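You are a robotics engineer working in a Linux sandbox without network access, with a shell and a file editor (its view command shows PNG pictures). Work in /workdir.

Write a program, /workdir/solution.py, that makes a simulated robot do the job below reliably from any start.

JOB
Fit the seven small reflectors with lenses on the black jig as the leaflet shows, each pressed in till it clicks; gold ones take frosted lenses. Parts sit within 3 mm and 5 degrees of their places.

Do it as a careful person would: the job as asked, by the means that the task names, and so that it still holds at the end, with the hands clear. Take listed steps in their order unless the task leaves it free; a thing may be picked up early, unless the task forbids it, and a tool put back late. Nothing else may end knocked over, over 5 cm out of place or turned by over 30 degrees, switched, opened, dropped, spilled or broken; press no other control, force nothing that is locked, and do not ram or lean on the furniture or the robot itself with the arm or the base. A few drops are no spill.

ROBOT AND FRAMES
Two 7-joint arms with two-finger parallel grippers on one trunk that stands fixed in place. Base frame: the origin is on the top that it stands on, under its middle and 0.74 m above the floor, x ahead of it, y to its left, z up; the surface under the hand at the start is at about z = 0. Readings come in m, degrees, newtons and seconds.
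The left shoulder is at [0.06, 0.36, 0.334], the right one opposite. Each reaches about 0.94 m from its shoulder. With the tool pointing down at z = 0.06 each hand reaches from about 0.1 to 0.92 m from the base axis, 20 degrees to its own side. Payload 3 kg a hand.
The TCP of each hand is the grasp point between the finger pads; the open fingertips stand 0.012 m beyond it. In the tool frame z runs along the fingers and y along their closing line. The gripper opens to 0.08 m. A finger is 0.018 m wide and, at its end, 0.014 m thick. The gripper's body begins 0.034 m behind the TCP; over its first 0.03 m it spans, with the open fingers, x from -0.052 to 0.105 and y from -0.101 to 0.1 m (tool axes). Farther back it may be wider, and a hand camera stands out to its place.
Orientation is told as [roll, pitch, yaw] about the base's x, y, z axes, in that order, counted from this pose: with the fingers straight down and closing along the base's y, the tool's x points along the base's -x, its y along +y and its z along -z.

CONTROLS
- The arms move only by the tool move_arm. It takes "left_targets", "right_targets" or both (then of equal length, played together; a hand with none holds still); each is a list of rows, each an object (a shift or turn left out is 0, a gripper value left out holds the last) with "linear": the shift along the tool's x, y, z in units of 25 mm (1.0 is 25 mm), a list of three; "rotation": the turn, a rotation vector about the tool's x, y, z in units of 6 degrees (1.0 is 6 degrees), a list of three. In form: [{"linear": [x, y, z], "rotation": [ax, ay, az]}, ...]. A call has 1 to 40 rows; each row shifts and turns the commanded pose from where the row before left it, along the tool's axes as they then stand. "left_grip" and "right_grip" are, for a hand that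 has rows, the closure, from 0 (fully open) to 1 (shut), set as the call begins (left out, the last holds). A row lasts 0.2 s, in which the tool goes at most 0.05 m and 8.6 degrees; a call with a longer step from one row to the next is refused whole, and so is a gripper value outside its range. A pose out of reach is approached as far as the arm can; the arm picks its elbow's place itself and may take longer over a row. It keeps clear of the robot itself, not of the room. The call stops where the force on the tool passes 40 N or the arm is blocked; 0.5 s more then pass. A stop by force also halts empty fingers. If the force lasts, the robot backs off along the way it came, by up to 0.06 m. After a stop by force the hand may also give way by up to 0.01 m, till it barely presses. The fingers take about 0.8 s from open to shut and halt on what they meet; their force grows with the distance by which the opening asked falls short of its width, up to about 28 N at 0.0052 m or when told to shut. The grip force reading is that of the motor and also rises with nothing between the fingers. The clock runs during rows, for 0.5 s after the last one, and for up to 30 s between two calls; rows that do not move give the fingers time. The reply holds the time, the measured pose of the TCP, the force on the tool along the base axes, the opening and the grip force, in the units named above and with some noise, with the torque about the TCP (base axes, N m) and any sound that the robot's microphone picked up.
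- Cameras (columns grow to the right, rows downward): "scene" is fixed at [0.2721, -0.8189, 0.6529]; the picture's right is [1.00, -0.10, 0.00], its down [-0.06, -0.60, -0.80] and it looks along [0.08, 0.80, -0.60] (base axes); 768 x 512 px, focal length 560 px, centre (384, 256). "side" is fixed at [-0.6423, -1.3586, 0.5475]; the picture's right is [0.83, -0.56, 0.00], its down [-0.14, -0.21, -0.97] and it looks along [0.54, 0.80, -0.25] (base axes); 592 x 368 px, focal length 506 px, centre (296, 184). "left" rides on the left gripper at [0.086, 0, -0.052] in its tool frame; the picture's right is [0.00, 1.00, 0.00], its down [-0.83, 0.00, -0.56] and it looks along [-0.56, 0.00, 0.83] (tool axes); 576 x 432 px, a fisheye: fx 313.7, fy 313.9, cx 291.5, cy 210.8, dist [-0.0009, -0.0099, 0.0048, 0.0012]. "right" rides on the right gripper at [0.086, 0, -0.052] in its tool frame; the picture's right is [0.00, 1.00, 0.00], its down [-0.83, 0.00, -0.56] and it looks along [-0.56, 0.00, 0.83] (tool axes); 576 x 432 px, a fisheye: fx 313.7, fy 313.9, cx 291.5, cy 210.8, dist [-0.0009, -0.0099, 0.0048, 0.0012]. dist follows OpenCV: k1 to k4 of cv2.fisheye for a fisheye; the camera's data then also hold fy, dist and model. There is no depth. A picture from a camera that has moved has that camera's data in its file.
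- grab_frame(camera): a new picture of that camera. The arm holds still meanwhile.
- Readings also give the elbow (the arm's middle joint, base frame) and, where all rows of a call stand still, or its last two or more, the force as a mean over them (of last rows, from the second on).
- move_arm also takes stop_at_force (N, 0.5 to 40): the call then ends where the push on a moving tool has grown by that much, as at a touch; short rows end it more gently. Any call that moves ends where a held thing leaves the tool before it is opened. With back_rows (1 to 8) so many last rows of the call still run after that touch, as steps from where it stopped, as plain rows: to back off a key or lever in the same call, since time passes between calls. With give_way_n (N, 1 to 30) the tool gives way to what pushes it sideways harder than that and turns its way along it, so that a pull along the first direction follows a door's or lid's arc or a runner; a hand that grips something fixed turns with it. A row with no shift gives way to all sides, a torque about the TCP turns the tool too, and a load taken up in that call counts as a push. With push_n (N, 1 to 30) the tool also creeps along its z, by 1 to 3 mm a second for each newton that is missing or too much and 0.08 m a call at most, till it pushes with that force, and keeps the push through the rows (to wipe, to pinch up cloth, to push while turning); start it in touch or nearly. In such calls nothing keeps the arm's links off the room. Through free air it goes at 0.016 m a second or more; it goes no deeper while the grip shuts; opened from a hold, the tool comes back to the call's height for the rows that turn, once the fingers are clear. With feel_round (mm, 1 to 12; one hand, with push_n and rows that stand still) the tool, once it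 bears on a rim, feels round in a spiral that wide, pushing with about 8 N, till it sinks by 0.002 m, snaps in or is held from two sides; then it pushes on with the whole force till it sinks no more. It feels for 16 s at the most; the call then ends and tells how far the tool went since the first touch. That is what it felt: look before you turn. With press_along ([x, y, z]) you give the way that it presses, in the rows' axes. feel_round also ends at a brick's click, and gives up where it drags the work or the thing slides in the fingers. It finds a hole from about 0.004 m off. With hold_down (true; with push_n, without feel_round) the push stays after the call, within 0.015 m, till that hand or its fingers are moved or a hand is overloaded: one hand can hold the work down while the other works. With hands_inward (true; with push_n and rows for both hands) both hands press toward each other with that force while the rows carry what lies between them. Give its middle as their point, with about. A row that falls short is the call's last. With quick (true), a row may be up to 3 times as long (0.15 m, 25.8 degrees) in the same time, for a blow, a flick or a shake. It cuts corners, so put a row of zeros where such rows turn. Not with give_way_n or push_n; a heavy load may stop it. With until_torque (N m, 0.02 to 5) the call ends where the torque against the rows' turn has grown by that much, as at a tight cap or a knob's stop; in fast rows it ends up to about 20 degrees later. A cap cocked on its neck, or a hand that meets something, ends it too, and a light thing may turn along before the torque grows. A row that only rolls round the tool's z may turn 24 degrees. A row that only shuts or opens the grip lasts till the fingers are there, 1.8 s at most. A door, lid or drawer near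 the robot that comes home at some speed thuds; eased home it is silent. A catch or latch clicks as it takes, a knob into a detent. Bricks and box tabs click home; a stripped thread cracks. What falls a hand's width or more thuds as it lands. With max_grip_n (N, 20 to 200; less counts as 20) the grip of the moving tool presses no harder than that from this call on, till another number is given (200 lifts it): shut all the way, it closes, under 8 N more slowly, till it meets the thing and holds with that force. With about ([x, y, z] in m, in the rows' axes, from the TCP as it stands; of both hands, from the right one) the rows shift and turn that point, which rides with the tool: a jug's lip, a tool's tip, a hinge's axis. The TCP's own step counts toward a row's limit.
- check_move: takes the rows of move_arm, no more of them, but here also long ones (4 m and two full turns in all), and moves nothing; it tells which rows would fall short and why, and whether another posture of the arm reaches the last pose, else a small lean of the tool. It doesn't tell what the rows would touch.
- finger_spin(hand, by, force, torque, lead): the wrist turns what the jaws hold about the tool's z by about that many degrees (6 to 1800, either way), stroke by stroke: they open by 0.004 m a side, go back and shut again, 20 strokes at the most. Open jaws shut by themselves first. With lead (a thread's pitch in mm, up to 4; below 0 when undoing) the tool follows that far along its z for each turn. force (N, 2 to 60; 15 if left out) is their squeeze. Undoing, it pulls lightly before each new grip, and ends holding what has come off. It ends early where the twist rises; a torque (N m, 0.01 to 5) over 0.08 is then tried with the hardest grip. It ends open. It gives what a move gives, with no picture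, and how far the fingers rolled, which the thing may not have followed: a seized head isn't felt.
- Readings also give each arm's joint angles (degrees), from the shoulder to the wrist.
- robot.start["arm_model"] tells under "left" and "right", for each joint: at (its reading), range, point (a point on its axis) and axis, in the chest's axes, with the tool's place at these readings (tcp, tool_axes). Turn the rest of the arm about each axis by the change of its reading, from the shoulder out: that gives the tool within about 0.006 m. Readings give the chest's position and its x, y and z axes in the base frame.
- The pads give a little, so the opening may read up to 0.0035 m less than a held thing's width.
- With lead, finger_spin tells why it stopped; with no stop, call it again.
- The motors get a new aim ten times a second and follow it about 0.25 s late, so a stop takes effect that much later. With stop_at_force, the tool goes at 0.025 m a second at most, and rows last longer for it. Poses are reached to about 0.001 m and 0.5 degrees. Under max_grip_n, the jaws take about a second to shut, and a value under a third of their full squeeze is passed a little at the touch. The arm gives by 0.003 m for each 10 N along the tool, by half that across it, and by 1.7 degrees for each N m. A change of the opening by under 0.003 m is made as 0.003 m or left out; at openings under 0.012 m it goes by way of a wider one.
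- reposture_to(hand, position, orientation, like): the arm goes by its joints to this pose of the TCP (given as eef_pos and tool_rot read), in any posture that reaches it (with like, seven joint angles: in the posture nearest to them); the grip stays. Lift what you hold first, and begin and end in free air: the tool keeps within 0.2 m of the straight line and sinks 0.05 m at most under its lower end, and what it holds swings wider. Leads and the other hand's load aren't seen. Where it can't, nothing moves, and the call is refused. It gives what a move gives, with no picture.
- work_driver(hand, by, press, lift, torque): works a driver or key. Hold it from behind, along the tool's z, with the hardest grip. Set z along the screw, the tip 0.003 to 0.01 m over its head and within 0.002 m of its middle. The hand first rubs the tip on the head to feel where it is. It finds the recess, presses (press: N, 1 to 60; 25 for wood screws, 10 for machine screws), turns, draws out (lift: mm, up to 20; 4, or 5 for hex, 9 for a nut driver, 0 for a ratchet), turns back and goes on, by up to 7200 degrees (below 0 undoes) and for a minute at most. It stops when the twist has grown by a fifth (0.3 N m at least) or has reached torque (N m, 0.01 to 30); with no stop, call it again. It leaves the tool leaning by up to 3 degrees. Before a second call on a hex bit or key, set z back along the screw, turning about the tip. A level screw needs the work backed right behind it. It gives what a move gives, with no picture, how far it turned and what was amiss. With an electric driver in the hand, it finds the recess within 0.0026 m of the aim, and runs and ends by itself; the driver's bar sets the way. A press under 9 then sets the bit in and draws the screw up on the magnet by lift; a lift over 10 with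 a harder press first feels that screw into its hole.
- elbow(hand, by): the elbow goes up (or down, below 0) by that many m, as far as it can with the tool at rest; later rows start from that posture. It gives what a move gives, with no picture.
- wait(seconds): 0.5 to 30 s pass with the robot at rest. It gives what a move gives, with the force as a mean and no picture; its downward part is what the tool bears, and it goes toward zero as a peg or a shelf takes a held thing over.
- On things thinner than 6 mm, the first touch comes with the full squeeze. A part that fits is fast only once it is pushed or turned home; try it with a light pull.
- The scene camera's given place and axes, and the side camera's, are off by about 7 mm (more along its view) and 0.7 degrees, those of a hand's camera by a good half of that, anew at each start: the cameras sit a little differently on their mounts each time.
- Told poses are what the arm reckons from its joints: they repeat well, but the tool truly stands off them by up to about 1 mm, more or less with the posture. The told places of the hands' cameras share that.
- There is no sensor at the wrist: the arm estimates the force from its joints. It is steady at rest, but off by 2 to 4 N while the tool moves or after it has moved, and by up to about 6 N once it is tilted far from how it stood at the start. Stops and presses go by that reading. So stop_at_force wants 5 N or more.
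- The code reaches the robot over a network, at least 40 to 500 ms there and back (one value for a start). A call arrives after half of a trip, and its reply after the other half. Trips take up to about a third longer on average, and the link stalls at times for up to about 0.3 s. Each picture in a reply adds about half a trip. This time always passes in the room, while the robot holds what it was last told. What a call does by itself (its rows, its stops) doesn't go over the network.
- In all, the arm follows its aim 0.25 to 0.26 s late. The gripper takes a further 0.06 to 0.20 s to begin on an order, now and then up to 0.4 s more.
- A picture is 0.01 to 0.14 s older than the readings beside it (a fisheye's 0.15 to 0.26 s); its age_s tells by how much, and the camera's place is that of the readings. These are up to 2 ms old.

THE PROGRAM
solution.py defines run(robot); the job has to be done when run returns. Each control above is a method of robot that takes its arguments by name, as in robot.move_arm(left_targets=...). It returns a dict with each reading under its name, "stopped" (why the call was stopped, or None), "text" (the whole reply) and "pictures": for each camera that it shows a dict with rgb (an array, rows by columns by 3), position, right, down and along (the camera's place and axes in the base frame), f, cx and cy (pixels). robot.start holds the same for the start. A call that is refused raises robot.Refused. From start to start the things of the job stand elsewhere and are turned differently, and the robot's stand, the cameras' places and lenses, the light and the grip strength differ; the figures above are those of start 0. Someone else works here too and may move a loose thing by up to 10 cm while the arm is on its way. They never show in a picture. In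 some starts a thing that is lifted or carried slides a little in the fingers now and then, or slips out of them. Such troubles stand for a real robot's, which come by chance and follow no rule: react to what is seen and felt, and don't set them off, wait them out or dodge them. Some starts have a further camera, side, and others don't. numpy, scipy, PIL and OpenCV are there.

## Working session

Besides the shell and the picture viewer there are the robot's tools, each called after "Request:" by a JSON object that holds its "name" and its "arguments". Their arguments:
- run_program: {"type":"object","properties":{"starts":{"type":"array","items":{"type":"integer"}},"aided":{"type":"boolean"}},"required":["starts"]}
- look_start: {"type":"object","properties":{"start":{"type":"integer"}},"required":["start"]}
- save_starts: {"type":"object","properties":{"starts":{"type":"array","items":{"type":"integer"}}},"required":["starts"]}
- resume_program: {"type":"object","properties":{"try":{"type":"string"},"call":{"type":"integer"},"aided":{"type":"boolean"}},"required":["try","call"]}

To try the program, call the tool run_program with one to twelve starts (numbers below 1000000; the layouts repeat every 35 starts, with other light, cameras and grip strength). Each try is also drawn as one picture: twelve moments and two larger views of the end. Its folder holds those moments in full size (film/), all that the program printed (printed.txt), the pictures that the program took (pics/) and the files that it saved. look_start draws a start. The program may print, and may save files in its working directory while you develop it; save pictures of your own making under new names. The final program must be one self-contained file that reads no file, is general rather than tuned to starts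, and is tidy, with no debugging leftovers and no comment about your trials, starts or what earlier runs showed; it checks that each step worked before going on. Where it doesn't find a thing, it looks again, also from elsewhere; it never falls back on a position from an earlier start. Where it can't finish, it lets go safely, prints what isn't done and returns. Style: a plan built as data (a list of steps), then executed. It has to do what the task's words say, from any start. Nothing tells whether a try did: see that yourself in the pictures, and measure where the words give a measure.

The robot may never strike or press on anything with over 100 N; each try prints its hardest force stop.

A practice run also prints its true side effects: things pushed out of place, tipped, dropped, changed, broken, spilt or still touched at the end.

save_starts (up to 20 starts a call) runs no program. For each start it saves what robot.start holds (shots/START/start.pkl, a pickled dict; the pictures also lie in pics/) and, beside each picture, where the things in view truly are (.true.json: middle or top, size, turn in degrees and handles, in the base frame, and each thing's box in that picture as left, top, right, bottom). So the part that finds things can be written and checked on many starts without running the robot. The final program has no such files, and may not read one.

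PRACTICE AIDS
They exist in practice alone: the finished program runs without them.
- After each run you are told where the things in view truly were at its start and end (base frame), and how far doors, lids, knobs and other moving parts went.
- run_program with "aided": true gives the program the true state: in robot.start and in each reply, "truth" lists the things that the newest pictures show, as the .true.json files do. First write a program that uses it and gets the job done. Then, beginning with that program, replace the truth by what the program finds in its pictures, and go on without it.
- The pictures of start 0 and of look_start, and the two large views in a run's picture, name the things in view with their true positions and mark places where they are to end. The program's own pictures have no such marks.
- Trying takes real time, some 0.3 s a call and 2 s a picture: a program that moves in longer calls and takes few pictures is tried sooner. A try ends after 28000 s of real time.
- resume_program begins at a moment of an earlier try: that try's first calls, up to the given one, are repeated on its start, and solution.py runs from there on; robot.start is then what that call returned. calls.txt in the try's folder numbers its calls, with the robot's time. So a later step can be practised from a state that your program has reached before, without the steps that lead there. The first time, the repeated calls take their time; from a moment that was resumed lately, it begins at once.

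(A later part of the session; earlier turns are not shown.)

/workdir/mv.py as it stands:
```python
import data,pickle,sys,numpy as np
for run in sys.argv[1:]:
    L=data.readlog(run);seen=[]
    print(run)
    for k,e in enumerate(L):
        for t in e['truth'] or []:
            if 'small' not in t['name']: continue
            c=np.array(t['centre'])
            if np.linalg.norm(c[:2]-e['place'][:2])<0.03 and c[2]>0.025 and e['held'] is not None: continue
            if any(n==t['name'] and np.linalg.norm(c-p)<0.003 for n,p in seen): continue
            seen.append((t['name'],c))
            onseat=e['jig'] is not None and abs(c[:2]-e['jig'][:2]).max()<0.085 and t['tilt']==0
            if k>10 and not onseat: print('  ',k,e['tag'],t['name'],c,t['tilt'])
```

Request:
{"name": "run_program", "arguments": {"starts": [58,60,61,62,63,64], "aided": true}}

```text
start 58: the program ran to its end; ended at 980 s after 632 calls; force stops 1, the hardest at 67 N; side effects: none; picture: runs/027_start58/film.png
truly, at the start (base frame, m): small clear lens middle [0.248, 0.316, 0.008], turned -96.0 degrees; small clear lens middle [0.28, 0.245, 0.008], turned -96.0 degrees; small frosted lens middle [0.329, 0.309, 0.008], turned -96.0 degrees; small frosted lens middle [0.362, 0.236, 0.008], turned -96.0 degrees; small frosted lens middle [0.315, 0.173, 0.008], turned -96.0 degrees; small clear lens middle [0.199, 0.254, 0.008], turned -96.0 degrees; small clear lens middle [0.233, 0.18, 0.008], turned -96.0 degrees; small silver reflector middle [0.318, -0.274, 0.021], turned -91.0 degrees; small silver reflector middle [0.195, -0.341, 0.021], turned -91.0 degrees; small gold reflector middle [0.236, -0.274, 0.021], turned -91.0 degrees; small gold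 reflector middle [0.277, -0.343, 0.021], turned -91.0 degrees; small gold reflector middle [0.233, -0.409, 0.021], turned -91.0 degrees; small silver reflector middle [0.359, -0.342, 0.021], turned -91.0 degrees; small silver reflector middle [0.316, -0.409, 0.021], turned -91.0 degrees; lens fitting leaflet middle [0.573, -0.087, 0.133], turned -89.0 degrees; maroon tray middle [0.276, -0.343, 0.006], turned -91.0 degrees
truly, at the end (base frame, m): small clear lens middle [0.375, -0.03, 0.016], turned -157.0 degrees; small clear lens middle [0.235, -0.109, 0.016], turned 114.0 degrees; small frosted lens middle [0.304, 0.01, 0.016], turned -126.0 degrees; small frosted lens middle [0.305, -0.07, 0.016], turned -156.0 degrees; small frosted lens middle [0.305, -0.15, 0.016], turned -98.0 degrees; small clear lens middle [0.236, -0.029, 0.016], turned -79.0 degrees; small clear lens middle [0.375, -0.111, 0.016], turned 152.0 degrees; small silver reflector middle [0.236, -0.029, 0.031], turned -31.0 degrees; small silver reflector middle [0.235, -0.109, 0.031], turned -16.0 degrees; small gold reflector middle [0.304, 0.01, 0.031], turned -136.0 degrees; small gold reflector middle [0.305, -0.07, 0.031], turned -107.0 degrees; small gold reflector middle [0.32, -0.118, 0.037], turned -44.0 degrees; small silver reflector middle [0.375, -0.03, 0.031], turned -4.0 degrees; small silver reflector middle [0.375, -0.111, 0.031], turned -61.0 degrees
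  -0.328  0.1  ]
 [ 0.177 -0.332  0.1  ]
 [ 0.175 -0.337  0.1  ]
 [ 0.163 -0.342  0.1  ]
 [ 0.164 -0.35   0.1  ]
 [ 0.167 -0.358  0.1  ]
 [ 0.172 -0.364  0.1  ]
 [ 0.179 -0.369  0.1  ]
 [ 0.186 -0.372  0.1  ]
 [ 0.194 -0.374  0.1  ]
 [ 0.203 -0.372  0.1  ]
 [ 0.21  -0.369  0.1  ]
 [ 0.217 -0.364  0.1  ]
 [ 0.222 -0.358  0.1  ]
 [ 0.225 -0.35   0.1  ]
 [ 0.226 -0.342  0.1  ]
 [ 0.225 -0.334  0.1  ]
 [ 0.222 -0.327  0.1  ]
 [ 0.217 -0.32   0.1  ]
 [ 0.21  -0.315  0.1  ]
 [ 0.203 -0.312  0.1  ]
 [ 0.194 -0.311  0.1  ]
 [ 0.186 -0.312  0.1  ]
 [ 0.179 -0.315  0.1  ]
 [ 0.172 -0.32   0.1  ]
 [ 0.167 -0.327  0.1  ]
 [ 0.164 -0.334  0.1  ]
 [ 0.156 -0.342  0.1  ]
 [ 0.158 -0.352  0.1  ]
 [ 0.162 -0.361  0.1  ]
 [ 0.168 -0.369  0.1  ]
 [ 0.175 -0.375  0.1  ]
 [ 0.185 -0.379  0.1  ]
 [ 0.194 -0.38   0.1  ]
 [ 0.204 -0.379  0.1  ]
 [ 0.213 -0.375  0.1  ]
 [ 0.221 -0.369  0.1  ]
 [ 0.227 -0.361  0.1  ]
 [ 0.231 -0.352  0.1  ]
 [ 0.232 -0.342  0.1  ]
 [ 0.231 -0.332  0.1  ]
 [ 0.227 -0.323  0.1  ]
 [ 0.221 -0.315  0.1  ]
 [ 0.213 -0.309  0.1  ]
 [ 0.204 -0.306  0.1  ]
 [ 0.194 -0.304  0.1  ]
 [ 0.185 -0.306  0.1  ]
 [ 0.175 -0.309  0.1  ]
 [ 0.168 -0.315  0.1  ]
 [ 0.162 -0.323  0.1  ]
 [ 0.158 -0.332  0.1  ]
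 [ 0.149 -0.342  0.1  ]
 [ 0.15  -0.354  0.1  ]
 [ 0.155 -0.365  0.1  ]
 [ 0.162 -0.374  0.1  ]
 [ 0.172 -0.382  0.1  ]
 [ 0.183 -0.386  0.1  ]
 [ 0.194 -0.388  0.1  ]
 [ 0.206 -0.386  0.1  ]
 [ 0.217 -0.382  0.1  ]
 [ 0.227 -0.374  0.1  ]
 [ 0.234 -0.365  0.1  ]
 [ 0.238 -0.354  0.1  ]
 [ 0.24  -0.342  0.1  ]
 [ 0.238 -0.33   0.1  ]
 [ 0.234 -0.319  0.1  ]
 [ 0.227 -0.31   0.1  ]
 [ 0.217 -0.303  0.1  ]
 [ 0.206 -0.298  0.1  ]
 [ 0.194 -0.297  0.1  ]
 [ 0.183 -0.298  0.1  ]
 [ 0.172 -0.303  0.1  ]
 [ 0.162 -0.31   0.1  ]
 [ 0.155 -0.319  0.1  ]
 [ 0.15  -0.33   0.1  ]
 [ 0.14  -0.342  0.1  ]
 [ 0.142 -0.356  0.1  ]
 [ 0.147 -0.369  0.1  ]
 [ 0.156 -0.381  0.1  ]
 [ 0.167 -0.389  0.1  ]
 [ 0.18  -0.395  0.1  ]
 [ 0.194 -0.397  0.1  ]
 [ 0.209 -0.395  0.1  ]
 [ 0.222 -0.389  0.1  ]
 [ 0.233 -0.381  0.1  ]
 [ 0.242 -0.369  0.1  ]
 [ 0.247 -0.356  0.1  ]
 [ 0.249 -0.342  0.1  ]
 [ 0.247 -0.328  0.1  ]
 [ 0.242 -0.315  0.1  ]
 [ 0.233 -0.304  0.1  ]
 [ 0.222 -0.295  0.1  ]
 [ 0.209 -0.29   0.1  ]
 [ 0.194 -0.288  0.1  ]
 [ 0.18  -0.29   0.1  ]
 [ 0.167 -0.295  0.1  ]
 [ 0.156 -0.304  0.1  ]
 [ 0.147 -0.315  0.1  ]
 [ 0.142 -0.328  0.1  ]]
TROUBLE 570 ('fit', 'silver', 4) a gold reflector lay in the way
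TROUBLE 588 ('fit', 'silver', 4) a gold reflector lay in the way

start 60: the program ran to its end; ended at 978 s after 616 calls; force stops 1, the hardest at 40 N; side effects: none; picture: runs/027_start60/film.png
truly, at the start (base frame, m): small clear lens middle [0.294, 0.344, 0.008], turned -101.0 degrees; small clear lens middle [0.32, 0.269, 0.008], turned -101.0 degrees; small frosted lens middle [0.374, 0.329, 0.008], turned -101.0 degrees; small frosted lens middle [0.401, 0.254, 0.008], turned -101.0 degrees; small frosted lens middle [0.349, 0.195, 0.008], turned -101.0 degrees; small clear lens middle [0.24, 0.286, 0.008], turned -101.0 degrees; small clear lens middle [0.268, 0.209, 0.008], turned -101.0 degrees; small silver reflector middle [0.345, -0.275, 0.021], turned -100.0 degrees; small silver reflector middle [0.214, -0.322, 0.021], turned -100.0 degrees; small gold reflector middle [0.265, -0.262, 0.021], turned -100.0 degrees; small gold reflector middle [0.295, -0.336, 0.021], turned -100.0 degrees; small gold reflector middle [0.241, -0.395, 0.021], turned -100.0 degrees; small silver reflector middle [0.376, -0.349, 0.021], turned -100.0 degrees; small silver reflector middle [0.323, -0.408, 0.021], turned -100.0 degrees; lens fitting leaflet middle [0.622, 0.036, 0.133], turned -90.0 degrees; maroon tray middle [0.294, -0.336, 0.006], turned -100.0 degrees
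truly, at the end (base frame, m): small clear lens middle [0.425, 0.02, 0.016], turned -56.0 degrees; small clear lens middle [0.425, -0.061, 0.016], turned 141.0 degrees; small frosted lens middle [0.355, 0.06, 0.016], turned -70.0 degrees; small frosted lens middle [0.354, -0.02, 0.016], turned -177.0 degrees; small frosted lens middle [0.353, -0.1, 0.016], turned -169.0 degrees; small clear lens middle [0.285, -0.061, 0.016], turned -86.0 degrees; small clear lens middle [0.285, 0.021, 0.016], turned -19.0 degrees; small silver reflector middle [0.285, 0.021, 0.031], turned -74.0 degrees; small silver reflector middle [0.285, -0.061, 0.031], turned 50.0 degrees; small gold reflector middle [0.355, 0.06, 0.031], turned -159.0 degrees; small gold reflector middle [0.354, -0.02, 0.031], turned -85.0 degrees; small gold reflector middle [0.353, -0.1, 0.032], turned -90.0 degrees; small silver reflector middle [0.425, 0.02, 0.031], turned 20.0 degrees; small silver reflector middle [0.425, -0.061, 0.031], turned 21.0 degrees
TROUBLE 102 ('fit', 'frosted', 0) injected drop at [0.02  0.31  0.058]
TROUBLE 119 ('fit', 'frosted', 0) injected drop at [0.015 0.212 0.058]
TROUBLE 158 ('fit', 'clear', 4) injected drop at [-0.048  0.159  0.058]
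TROUBLE 248 ('fit', 'clear', 5) the fingers met something beside the lens
TROUBLE 259 ('fit', 'clear', 5) the fingers met something beside the lens
TROUBLE 270 ('fit', 'clear', 5) the fingers met something beside the lens
TROUBLE 303 ('fit', 'clear', 5) the clear lens is not seen in its seat
TROUBLE 326 ('fit', 'clear', 5) the fingers missed the lens
TROUBLE 434 ('fit', 'gold', 2) injected drop at [-0.033 -0.226  0.1  ]
TROUBLE 450 ('fit', 'gold', 2) injected drop at [-0.001 -0.086  0.1  ]
TROUBLE 462 ('fit', 'gold', 2) the reflector may hang askew in the fingers
TROUBLE 477 ('fit', 'gold', 2) the reflector may hang askew in the fingers
TROUBLE 492 ('fit', 'gold', 2) the reflector may hang askew in the fingers
TROUBLE 507 ('fit', 'gold', 2) the reflector may hang askew in the fingers
Not done: fit gold 2, as the reflector may hang askew in the fingers.

start 61: the program ran to its end; ended at 1506 s after 865 calls; force stops 0; side effects: none; picture: runs/027_start61/film.png
truly, at the start (base frame, m): small clear lens middle [0.306, 0.369, 0.008], turned -109.0 degrees; small clear lens middle [0.322, 0.291, 0.008], turned -109.0 degrees; small frosted lens middle [0.383, 0.343, 0.008], turned -109.0 degrees; small frosted lens middle [0.4, 0.264, 0.008], turned -109.0 degrees; small frosted lens middle [0.34, 0.214, 0.008], turned -109.0 degrees; small clear lens middle [0.245, 0.319, 0.008], turned -109.0 degrees; small clear lens middle [0.261, 0.239, 0.008], turned -109.0 degrees; small silver reflector middle [0.332, -0.243, 0.021], turned -96.0 degrees; small silver reflector middle [0.205, -0.299, 0.021], turned -96.0 degrees; small gold reflector middle [0.252, -0.236, 0.021], turned -96.0 degrees; small gold reflector middle [0.286, -0.308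, 0.021], turned -96.0 degrees; small gold reflector middle [0.236, -0.37, 0.021], turned -96.0 degrees; small silver reflector middle [0.368, -0.315, 0.021], turned -96.0 degrees; small silver reflector middle [0.319, -0.378, 0.021], turned -96.0 degrees; lens fitting leaflet middle [0.618, -0.059, 0.133], turned -93.0 degrees; dark green tray middle [0.323, 0.29, 0.006], turned -109.0 degrees
truly, at the end (base frame, m): small clear lens middle [0.562, 0.39, 0.008], turned 156.0 degrees; small clear lens middle [0.285, -0.06, 0.016], turned 122.0 degrees; small frosted lens middle [0.571, 0.337, 0.008], turned 176.0 degrees; small frosted lens middle [0.388, 0.17, 0.01], turned 97.0 degrees; small frosted lens middle [0.355, -0.1, 0.016], turned -156.0 degrees; small clear lens middle [0.507, 0.408, 0.008], turned 175.0 degrees; small clear lens middle [0.425, -0.06, 0.016], turned 128.0 degrees; small silver reflector middle [0.285, -0.06, 0.031], turned -65.0 degrees; small silver reflector middle [0.205, -0.299, 0.021], turned -96.0 degrees; small gold reflector middle [0.355, -0.1, 0.031], turned -52.0 degrees; small gold reflector middle [0.286, -0.308, 0.021], turned -96.0 degrees; small gold reflector middle [0.236, -0.37, 0.021], turned -96.0 degrees; small silver reflector middle [0.425, -0.06, 0.031], turned -95.0 degrees; small silver reflector middle [0.319, -0.378, 0.021], turned -96.0 degrees
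058]
TROUBLE 197 ('fit', 'frosted', 1) the fingers met something beside the lens
Not done: fit frosted 1, as the fingers met something beside the lens.
TROUBLE 228 ('fit', 'frosted', 0) the lens met something on its seat
TROUBLE 248 ('fit', 'frosted', 0) the fingers met something beside the lens
TROUBLE 265 ('fit', 'frosted', 0) the fingers met something beside the lens
TROUBLE 293 ('fit', 'frosted', 0) the lens met something on its seat
TROUBLE 316 ('fit', 'frosted', 0) the fingers met something beside the lens
TROUBLE 358 ('fit', 'frosted', 0) injected drop at [0.032 0.181 0.058]
Not done: fit frosted 0, as injected drop at [0.032 0.181 0.058].
TROUBLE 383 ('fit', 'clear', 4) the fingers met something beside the lens
TROUBLE 403 ('fit', 'clear', 4) the fingers met something beside the lens
TROUBLE 445 ('fit', 'clear', 6) the fingers met something beside the lens
TROUBLE 465 ('fit', 'clear', 6) the fingers met something beside the lens
TROUBLE 493 ('fit', 'clear', 6) the lens met something on its seat
TROUBLE 521 ('fit', 'clear', 3) the fingers met something beside the lens
TROUBLE 541 ('fit', 'clear', 3) the fingers met something beside the lens
TROUBLE 561 ('fit', 'clear', 3) the fingers met something beside the lens
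TROUBLE 581 ('fit', 'clear', 3) the fingers met something beside the lens
TROUBLE 601 ('fit', 'clear', 3) the fingers met something beside the lens
TROUBLE 621 ('fit', 'clear', 3) the fingers met something beside the lens
Not done: fit clear 3, as the fingers met something beside the lens.
TROUBLE 641 ('fit', 'clear', 5) the fingers met something beside the lens
TROUBLE 664 ('fit', 'clear', 5) a frosted lens lay in the way
TROUBLE 696 ('fit', 'clear', 5) the fingers met something beside the lens
TROUBLE 723 ('fit', 'clear', 5) the fingers met something beside the lens
TROUBLE 749 ('fit', 'clear', 5) the fingers met something beside the lens
TROUBLE 776 ('fit', 'clear', 5) the fingers met something beside the lens
Not done: fit clear 5, as the fingers met something beside the lens.
TROUBLE 778 ('fit', 'gold', 0) there is no lens on its seat
Not done: fit gold 0, as there is no lens on its seat.
TROUBLE 779 ('fit', 'gold', 1) there is no lens on its seat
Not done: fit gold 1, as there is no lens on its seat.
TROUBLE 809 ('fit', 'silver', 5) there is no lens on its seat
Not done: fit silver 5, as there is no lens on its seat.
TROUBLE 810 ('fit', 'silver', 3) there is no lens on its seat
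Not done: fit silver 3, as there is no lens on its seat.

start 62: the program ran to its end; ended at 819 s after 540 calls; force stops 0; side effects: none; picture: runs/027_start62/film.png
truly, at the start (base frame, m): small clear lens middle [0.251, 0.361, 0.008], turned -81.0 degrees; small clear lens middle [0.3, 0.3, 0.008], turned -81.0 degrees; small frosted lens middle [0.331, 0.374, 0.008], turned -81.0 degrees; small frosted lens middle [0.382, 0.312, 0.008], turned -81.0 degrees; small frosted lens middle [0.352, 0.239, 0.008], turned -81.0 degrees; small clear lens middle [0.219, 0.289, 0.008], turned -81.0 degrees; small clear lens middle [0.271, 0.225, 0.008], turned -81.0 degrees; small silver reflector middle [0.347, -0.272, 0.021], turned -97.0 degrees; small silver reflector middle [0.218, -0.327, 0.021], turned -97.0 degrees; small gold reflector middle [0.266, -0.264, 0.021], turned -97.0 degrees; small gold reflector middle [0.299, -0.336, 0.021], turned -97.0 degrees; small gold reflector middle [0.249, -0.397, 0.021], turned -97.0 degrees; small silver reflector middle [0.381, -0.344, 0.021], turned -97.0 degrees; small silver reflector middle [0.331, -0.406, 0.021], turned -97.0 degrees; lens fitting leaflet middle [0.615, -0.086, 0.133], turned -91.0 degrees; dark green tray middle [0.301, 0.299, 0.006], turned -81.0 degrees
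truly, at the end (base frame, m): small clear lens middle [0.285, 0.02, 0.016], turned 144.0 degrees; small clear lens middle [0.425, 0.019, 0.016], turned -171.0 degrees; small frosted lens middle [0.353, 0.133, 0.004], turned 109.0 degrees; small frosted lens middle [0.355, -0.019, 0.016], turned -171.0 degrees; small frosted lens middle [0.355, -0.1, 0.016], turned -154.0 degrees; small clear lens middle [0.285, -0.059, 0.016], turned -36.0 degrees; small clear lens middle [0.425, -0.061, 0.016], turned -81.0 degrees; small silver reflector middle [0.285, 0.02, 0.031], turned -126.0 degrees; small silver reflector middle [0.285, -0.059, 0.031], turned -128.0 degrees; small gold reflector middle [0.289, -0.127, 0.029], turned -22.0 degrees; small gold reflector middle [0.355, -0.019, 0.031], turned -7.0 degrees; small gold reflector middle [0.355, -0.1, 0.031], turned -94.0 degrees; small silver reflector middle [0.425, 0.019, 0.031], turned 23.0 degrees; small silver reflector middle [0.425, -0.061, 0.031], turned -96.0 degrees
TROUBLE 103 ('fit', 'frosted', 0) injected drop at [-0.     0.106  0.058]
TROUBLE 120 ('fit', 'frosted', 0) injected drop at [-0.     0.096  0.058]
TROUBLE 144 ('fit', 'frosted', 0) the lens met something on its seat
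TROUBLE 161 ('fit', 'frosted', 0) the fingers met something beside the lens
TROUBLE 172 ('fit', 'frosted', 0) the fingers met something beside the lens
TROUBLE 183 ('fit', 'frosted', 0) the fingers met something beside the lens
Not done: fit frosted 0, as the fingers met something beside the lens.
TROUBLE 224 ('fit', 'clear', 6) injected drop at [-0.097  0.202  0.058]
TROUBLE 251 ('fit', 'clear', 6) the lens met something on its seat
TROUBLE 330 ('fit', 'gold', 0) there is no lens on its seat
Not done: fit gold 0, as there is no lens on its seat.
TROUBLE 348 ('fit', 'gold', 1) injected drop at [-0.021 -0.084  0.1  ]
TROUBLE 360 ('fit', 'gold', 1) the reflector may hang askew in the fingers
TROUBLE 506 ('fit', 'silver', 4) injected drop at [ 0.006 -0.345  0.1  ]

start 63: the program ran to its end; ended at 1744 s after 1085 calls; force stops 11, the hardest at 147 N; side effects: none; picture: runs/027_start63/film.png
truly, at the start (base frame, m): small clear lens middle [0.309, 0.365, 0.008], turned -93.0 degrees; small clear lens middle [0.346, 0.295, 0.008], turned -93.0 degrees; small frosted lens middle [0.391, 0.362, 0.008], turned -93.0 degrees; small frosted lens middle [0.428, 0.291, 0.008], turned -93.0 degrees; small frosted lens middle [0.385, 0.226, 0.008], turned -93.0 degrees; small clear lens middle [0.264, 0.3, 0.008], turned -93.0 degrees; small clear lens middle [0.302, 0.228, 0.008], turned -93.0 degrees; small silver reflector middle [0.349, -0.256, 0.021], turned -76.0 degrees; small silver reflector middle [0.249, -0.353, 0.021], turned -76.0 degrees; small gold reflector middle [0.271, -0.277, 0.021], turned -76.0 degrees; small gold reflector middle [0.328, -0.332, 0.021], turned -76.0 degrees; small gold reflector middle [0.303, -0.408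, 0.021], turned -76.0 degrees; small silver reflector middle [0.407, -0.311, 0.021], turned -76.0 degrees; small silver reflector middle [0.383, -0.387, 0.021], turned -76.0 degrees; lens fitting leaflet middle [0.62, -0.022, 0.133], turned -88.0 degrees; dark green tray middle [0.347, 0.295, 0.006], turned -93.0 degrees
truly, at the end (base frame, m): small clear lens middle [0.285, 0.02, 0.016], turned 132.0 degrees; small clear lens middle [0.284, -0.06, 0.016], turned 101.0 degrees; small frosted lens middle [0.356, 0.06, 0.016], turned -130.0 degrees; small frosted lens middle [0.347, -0.008, 0.016], turned 123.0 degrees; small frosted lens middle [0.354, -0.1, 0.016], turned 112.0 degrees; small clear lens middle [0.424, 0.02, 0.016], turned 178.0 degrees; small clear lens middle [0.426, -0.06, 0.016], turned 146.0 degrees; small silver reflector middle [0.285, 0.02, 0.031], turned -61.0 degrees; small silver reflector middle [0.284, -0.06, 0.031], turned 59.0 degrees; small gold reflector middle [0.405, -0.298, 0.021], turned -5.0 degrees; small gold reflector middle [0.328, -0.332, 0.021], turned -76.0 degrees; small gold reflector middle [0.303, -0.408, 0.021], turned -76.0 degrees; small silver reflector middle [0.424, 0.02, 0.031], turned -128.0 degrees; small silver reflector middle [0.426, -0.06, 0.031], turned 14.0 degrees
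TROUBLE 58 ('fit', 'frosted', 2) injected drop at [0.017 0.1   0.058]
TROUBLE 79 ('fit', 'frosted', 2) the lens met something on its seat
TROUBLE 147 ('fit', 'frosted', 0) injected drop at [0.031 0.306 0.058]
TROUBLE 170 ('fit', 'frosted', 0) injected drop at [0.008 0.223 0.058]
TROUBLE 304 ('fit', 'gold', 0) injected drop at [-0.018 -0.03   0.1  ]
TROUBLE 325 ('fit', 'gold', 0) the reflector may hang askew in the fingers
TROUBLE 349 ('fit', 'gold', 0) the reflector may hang askew in the fingers
TROUBLE 371 ('fit', 'gold', 0) the fingers missed the reflector
TROUBLE 393 ('fit', 'gold', 0) the reflector may hang askew in the fingers
TROUBLE 417 ('fit', 'gold', 0) the reflector may hang askew in the fingers
Not done: fit gold 0, as the reflector may hang askew in the fingers.
TROUBLE 444 ('fit', 'gold', 1) the reflector may hang askew in the fingers
TROUBLE 468 ('fit', 'gold', 1) the reflector may hang askew in the fingers
TROUBLE 492 ('fit', 'gold', 1) the reflector may hang askew in the fingers
TROUBLE 516 ('fit', 'gold', 1) the reflector may hang askew in the fingers
TROUBLE 540 ('fit', 'gold', 1) the reflector may hang askew in the fingers
TROUBLE 564 ('fit', 'gold', 1) the reflector may hang askew in the fingers
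Not done: fit gold 1, as the reflector may hang askew in the fingers.
TROUBLE 588 ('fit', 'gold', 2) the reflector may hang askew in the fingers
TROUBLE 612 ('fit', 'gold', 2) the reflector may hang askew in the fingers
TROUBLE 636 ('fit', 'gold', 2) the reflector may hang askew in the fingers
TROUBLE 660 ('fit', 'gold', 2) the reflector may hang askew in the fingers
TROUBLE 684 ('fit', 'gold', 2) the reflector may hang askew in the fingers
TROUBLE 708 ('fit', 'gold', 2) the reflector may hang askew in the fingers
Not done: fit gold 2, as the reflector may hang askew in the fingers.
TROUBLE 759 ('fit', 'silver', 3) injected drop at [ 0.066 -0.063  0.1  ]
TROUBLE 780 ('fit', 'silver', 3) the reflector may hang askew in the fingers
TROUBLE 832 ('fit', 'silver', 6) a gold reflector lay in the way
TROUBLE 853 ('fit', 'silver', 6) the lens is no longer in its seat
TROUBLE 889 ('fit', 'clear', 6) no clear lens is to be found
TROUBLE 948 ('fit', 'clear', 6) no clear lens is to be found
TROUBLE 976 ('fit', 'clear', 6) no clear lens is to be found

start 64: the program ran to its end; ended at 814 s after 511 calls; force stops 0; side effects: none; picture: runs/027_start64/film.png
truly, at the start (base frame, m): small clear lens middle [0.286, 0.34, 0.008], turned -84.0 degrees; small clear lens middle [0.333, 0.276, 0.008], turned -84.0 degrees; small frosted lens middle [0.367, 0.349, 0.008], turned -84.0 degrees; small frosted lens middle [0.415, 0.284, 0.008], turned -84.0 degrees; small frosted lens middle [0.381, 0.213, 0.008], turned -84.0 degrees; small clear lens middle [0.252, 0.27, 0.008], turned -84.0 degrees; small clear lens middle [0.3, 0.203, 0.008], turned -84.0 degrees; small silver reflector middle [0.343, -0.229, 0.021], turned -82.0 degrees; small silver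 reflector middle [0.232, -0.314, 0.021], turned -82.0 degrees; small gold reflector middle [0.263, -0.241, 0.021], turned -82.0 degrees; small gold reflector middle [0.313, -0.303, 0.021], turned -82.0 degrees; small gold reflector middle [0.28, -0.375, 0.021], turned -82.0 degrees; small silver reflector middle [0.394, -0.29, 0.021], turned -82.0 degrees; small silver reflector middle [0.362, -0.363, 0.021], turned -82.0 degrees; lens fitting leaflet middle [0.616, -0.038, 0.133], turned -89.0 degrees; dark green tray middle [0.334, 0.276, 0.006], turned -84.0 degrees
truly, at the end (base frame, m): small clear lens middle [0.285, 0.019, 0.016], turned 155.0 degrees; small clear lens middle [0.415, 0.128, 0.01], turned -85.0 degrees; small frosted lens middle [0.355, 0.06, 0.016], turned 141.0 degrees; small frosted lens middle [0.355, -0.021, 0.016], turned -156.0 degrees; small frosted lens middle [0.355, -0.1, 0.016], turned -112.0 degrees; small clear lens middle [0.425, 0.02, 0.016], turned -25.0 degrees; small clear lens middle [0.285, -0.061, 0.016], turned -114.0 degrees; small silver reflector middle [0.285, 0.019, 0.031], turned -113.0 degrees; small silver reflector middle [0.285, -0.061, 0.031], turned -112.0 degrees; small gold reflector middle [0.355, 0.06, 0.031], turned -147.0 degrees; small gold reflector middle [0.355, -0.021, 0.031], turned -126.0 degrees; small gold reflector middle [0.355, -0.1, 0.031], turned -80.0 degrees; small silver reflector middle [0.425, 0.02, 0.031], turned -124.0 degrees; small silver reflector middle [0.362, -0.363, 0.021], turned -82.0 degrees
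TROUBLE 81 ('fit', 'frosted', 1) injected drop at [0.017 0.079 0.058]
TROUBLE 142 ('fit', 'clear', 4) injected drop at [-0.02   0.15   0.058]
TROUBLE 156 ('fit', 'clear', 4) the fingers missed the lens
TROUBLE 174 ('fit', 'clear', 4) the fingers met something beside the lens
TROUBLE 185 ('fit', 'clear', 4) the fingers met something beside the lens
TROUBLE 196 ('fit', 'clear', 4) the fingers met something beside the lens
TROUBLE 213 ('fit', 'clear', 4) the fingers met something beside the lens
Not done: fit clear 4, as the fingers met something beside the lens.
TROUBLE 256 ('fit', 'clear', 3) injected drop at [0.06  0.133 0.058]
TROUBLE 266 ('fit', 'clear', 3) the fingers met something beside the lens
TROUBLE 435 ('fit', 'silver', 3) injected drop at [ 0.06 -0.11  0.1 ]
TROUBLE 447 ('fit', 'silver', 3) the reflector may hang askew in the fingers
TROUBLE 505 ('fit', 'silver', 4) there is no lens on its seat
Not done: fit silver 4, as there is no lens on its seat.
```

```bash
cd /workdir && grep -h "STOP.*force\|STOP.*N" runs/027_start63/log.txt runs/027_start58/log.txt runs/027_start60/log.txt | grep -v "lower<" | cut -c1-210 | head -20; echo; grep -n -i "147\|67 N" runs/027_start63/calls.txt runs/027_start58/calls.txt | grep -i "stop" | head -5 | cut -c1-300; head -3 runs/027_start63/calls.txt | cut -c1-200; python mv.py runs/027_start63 | cut -c1-90
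```

```text
323 set_opening<take t 471.6 [0.3436, -0.0582, 0.0582] [0.3, -0.1, 0.1] F [1.2, -0.8, 2.0] op 0.0192 43.2 STOP ): the force on the tool passed its limit   J [100  22 -44 149  48  21  12]
371 set_opening<take t 548.3 [0.334, -0.0555, 0.0547] [-0.3, -0.1, -0.1] F [0.6, -0.9, 0.2] op 0.0264 0.0 STOP ): the force on the tool passed its limit   J [102  23 -44 150  49  20  13]
415 set_opening<take t 617.9 [0.3204, -0.0535, 0.0592] [0.1, -0.3, 60.0] F [0.7, -0.9, 1.6] op 0.0192 43.3 STOP ): the force on the tool passed its limit   J [108  22 -48 151  52  21 -48]
442 set_opening<take t 661.6 [0.3153, -0.06, 0.0581] [0.5, -0.1, 60.0] F [-1.0, 0.0, 3.6] op 0.0196 43.5 STOP ): the force on the tool passed its limit   J [108  21 -48 152  52  21 -48]
562 set_opening<take t 859.5 [0.3147, -0.0514, 0.0579] [0.1, 0.0, 60.0] F [1.2, -1.2, 0.7] op 0.0192 43.1 STOP ): the force on the tool passed its limit   J [108  22 -48 151  52  21 -47]
586 set_opening<take t 900.3 [0.3136, -0.0483, 0.0579] [-0.1, 0.1, 59.9] F [0.4, -1.8, -0.9] op 0.0192 43.0 STOP ): the force on the tool passed its limit   J [109  23 -48 151  51  21 -46]
634 set_opening<take t 978.5 [0.3151, -0.0456, 0.0577] [0.2, 0.1, 60.0] F [1.3, -1.9, -0.4] op 0.0192 42.8 STOP ): the force on the tool passed its limit   J [108  23 -47 150  51  22 -46]
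706 set_opening<take t 1101.8 [0.3139, -0.049, 0.0577] [0.2, 0.0, 60.0] F [0.4, -1.1, -1.2] op 0.0192 43.2 STOP ): the force on the tool passed its limit   J [108  22 -47 151  52  21 -47]
778 set_opening<take t 1209.1 [0.4134, -0.0856, 0.0583] [0.4, -0.4, -0.1] F [0.1, -2.5, 2.3] op 0.0192 43.1 STOP ): the force on the tool passed its limit   J [ 88  26 -42 144  47  23   4]
830 set_opening<take t 1282.5 [0.3164, -0.0563, 0.0571] [0.1, 10.1, -44.8] F [0.4, -2.5, -1.0] op 0.0192 42.3 STOP ): the force on the tool passed its limit   J [ 90  17 -35 151  58  23  46]
398 set_opening<take t 613.5 [0.3401, -0.2005, 0.0466] [0.1, 9.9, -30.0] F [-0.5, 3.1, 1.6] op 0.0266 1.5 STOP ): the force on the tool passed its limit   J [ 99  22 -59 159  67  30   6]

1 1.6 s move_arm
2 2.6 s move_arm
3 5.5 s reposture_to
runs/027_start63
   12 _drop<lay_lens small frosted lens [0.368 0.077 0.02 ] 9
   16 look_from<search small frosted lens [0.381 0.227 0.008] 0
   24 _drop<lay_lens small frosted lens [0.383 0.287 0.014] 13
   29 _drop<lay_lens small frosted lens [0.364 0.2   0.008] 0
   64 look_from<search small frosted lens [ 0.347 -0.008  0.016] 180
   64 look_from<search small gold reflector [ 0.319 -0.057  0.036] 4
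   69 look_from<search small gold reflector [ 0.315 -0.059  0.036] 5
   74 look_from<search small clear lens [ 0.28  -0.062  0.019] 7
   80 look_from<search small clear lens [ 0.279 -0.065  0.019] 7
   95 look_from<search small gold reflector [ 0.315 -0.055  0.037] 5
   100 look_from<search small gold reflector [ 0.314 -0.052  0.037] 5
   110 look_from<search small clear lens [ 0.279 -0.068  0.019] 7
   110 look_from<search small gold reflector [ 0.31  -0.052  0.034] 14
   120 look_from<search small clear lens [ 0.275 -0.067  0.019] 7
   120 look_from<search small gold reflector [ 0.311 -0.055  0.035] 17
   135 look_from<search small clear lens [ 0.273 -0.06   0.021] 10
   144 look_from<search small silver reflector [ 0.408 -0.087  0.034] 14
   157 look_from<search small clear lens [ 0.154 -0.036  0.004] 0
   157 look_from<search small gold reflector [ 0.405 -0.298  0.021] 0
```

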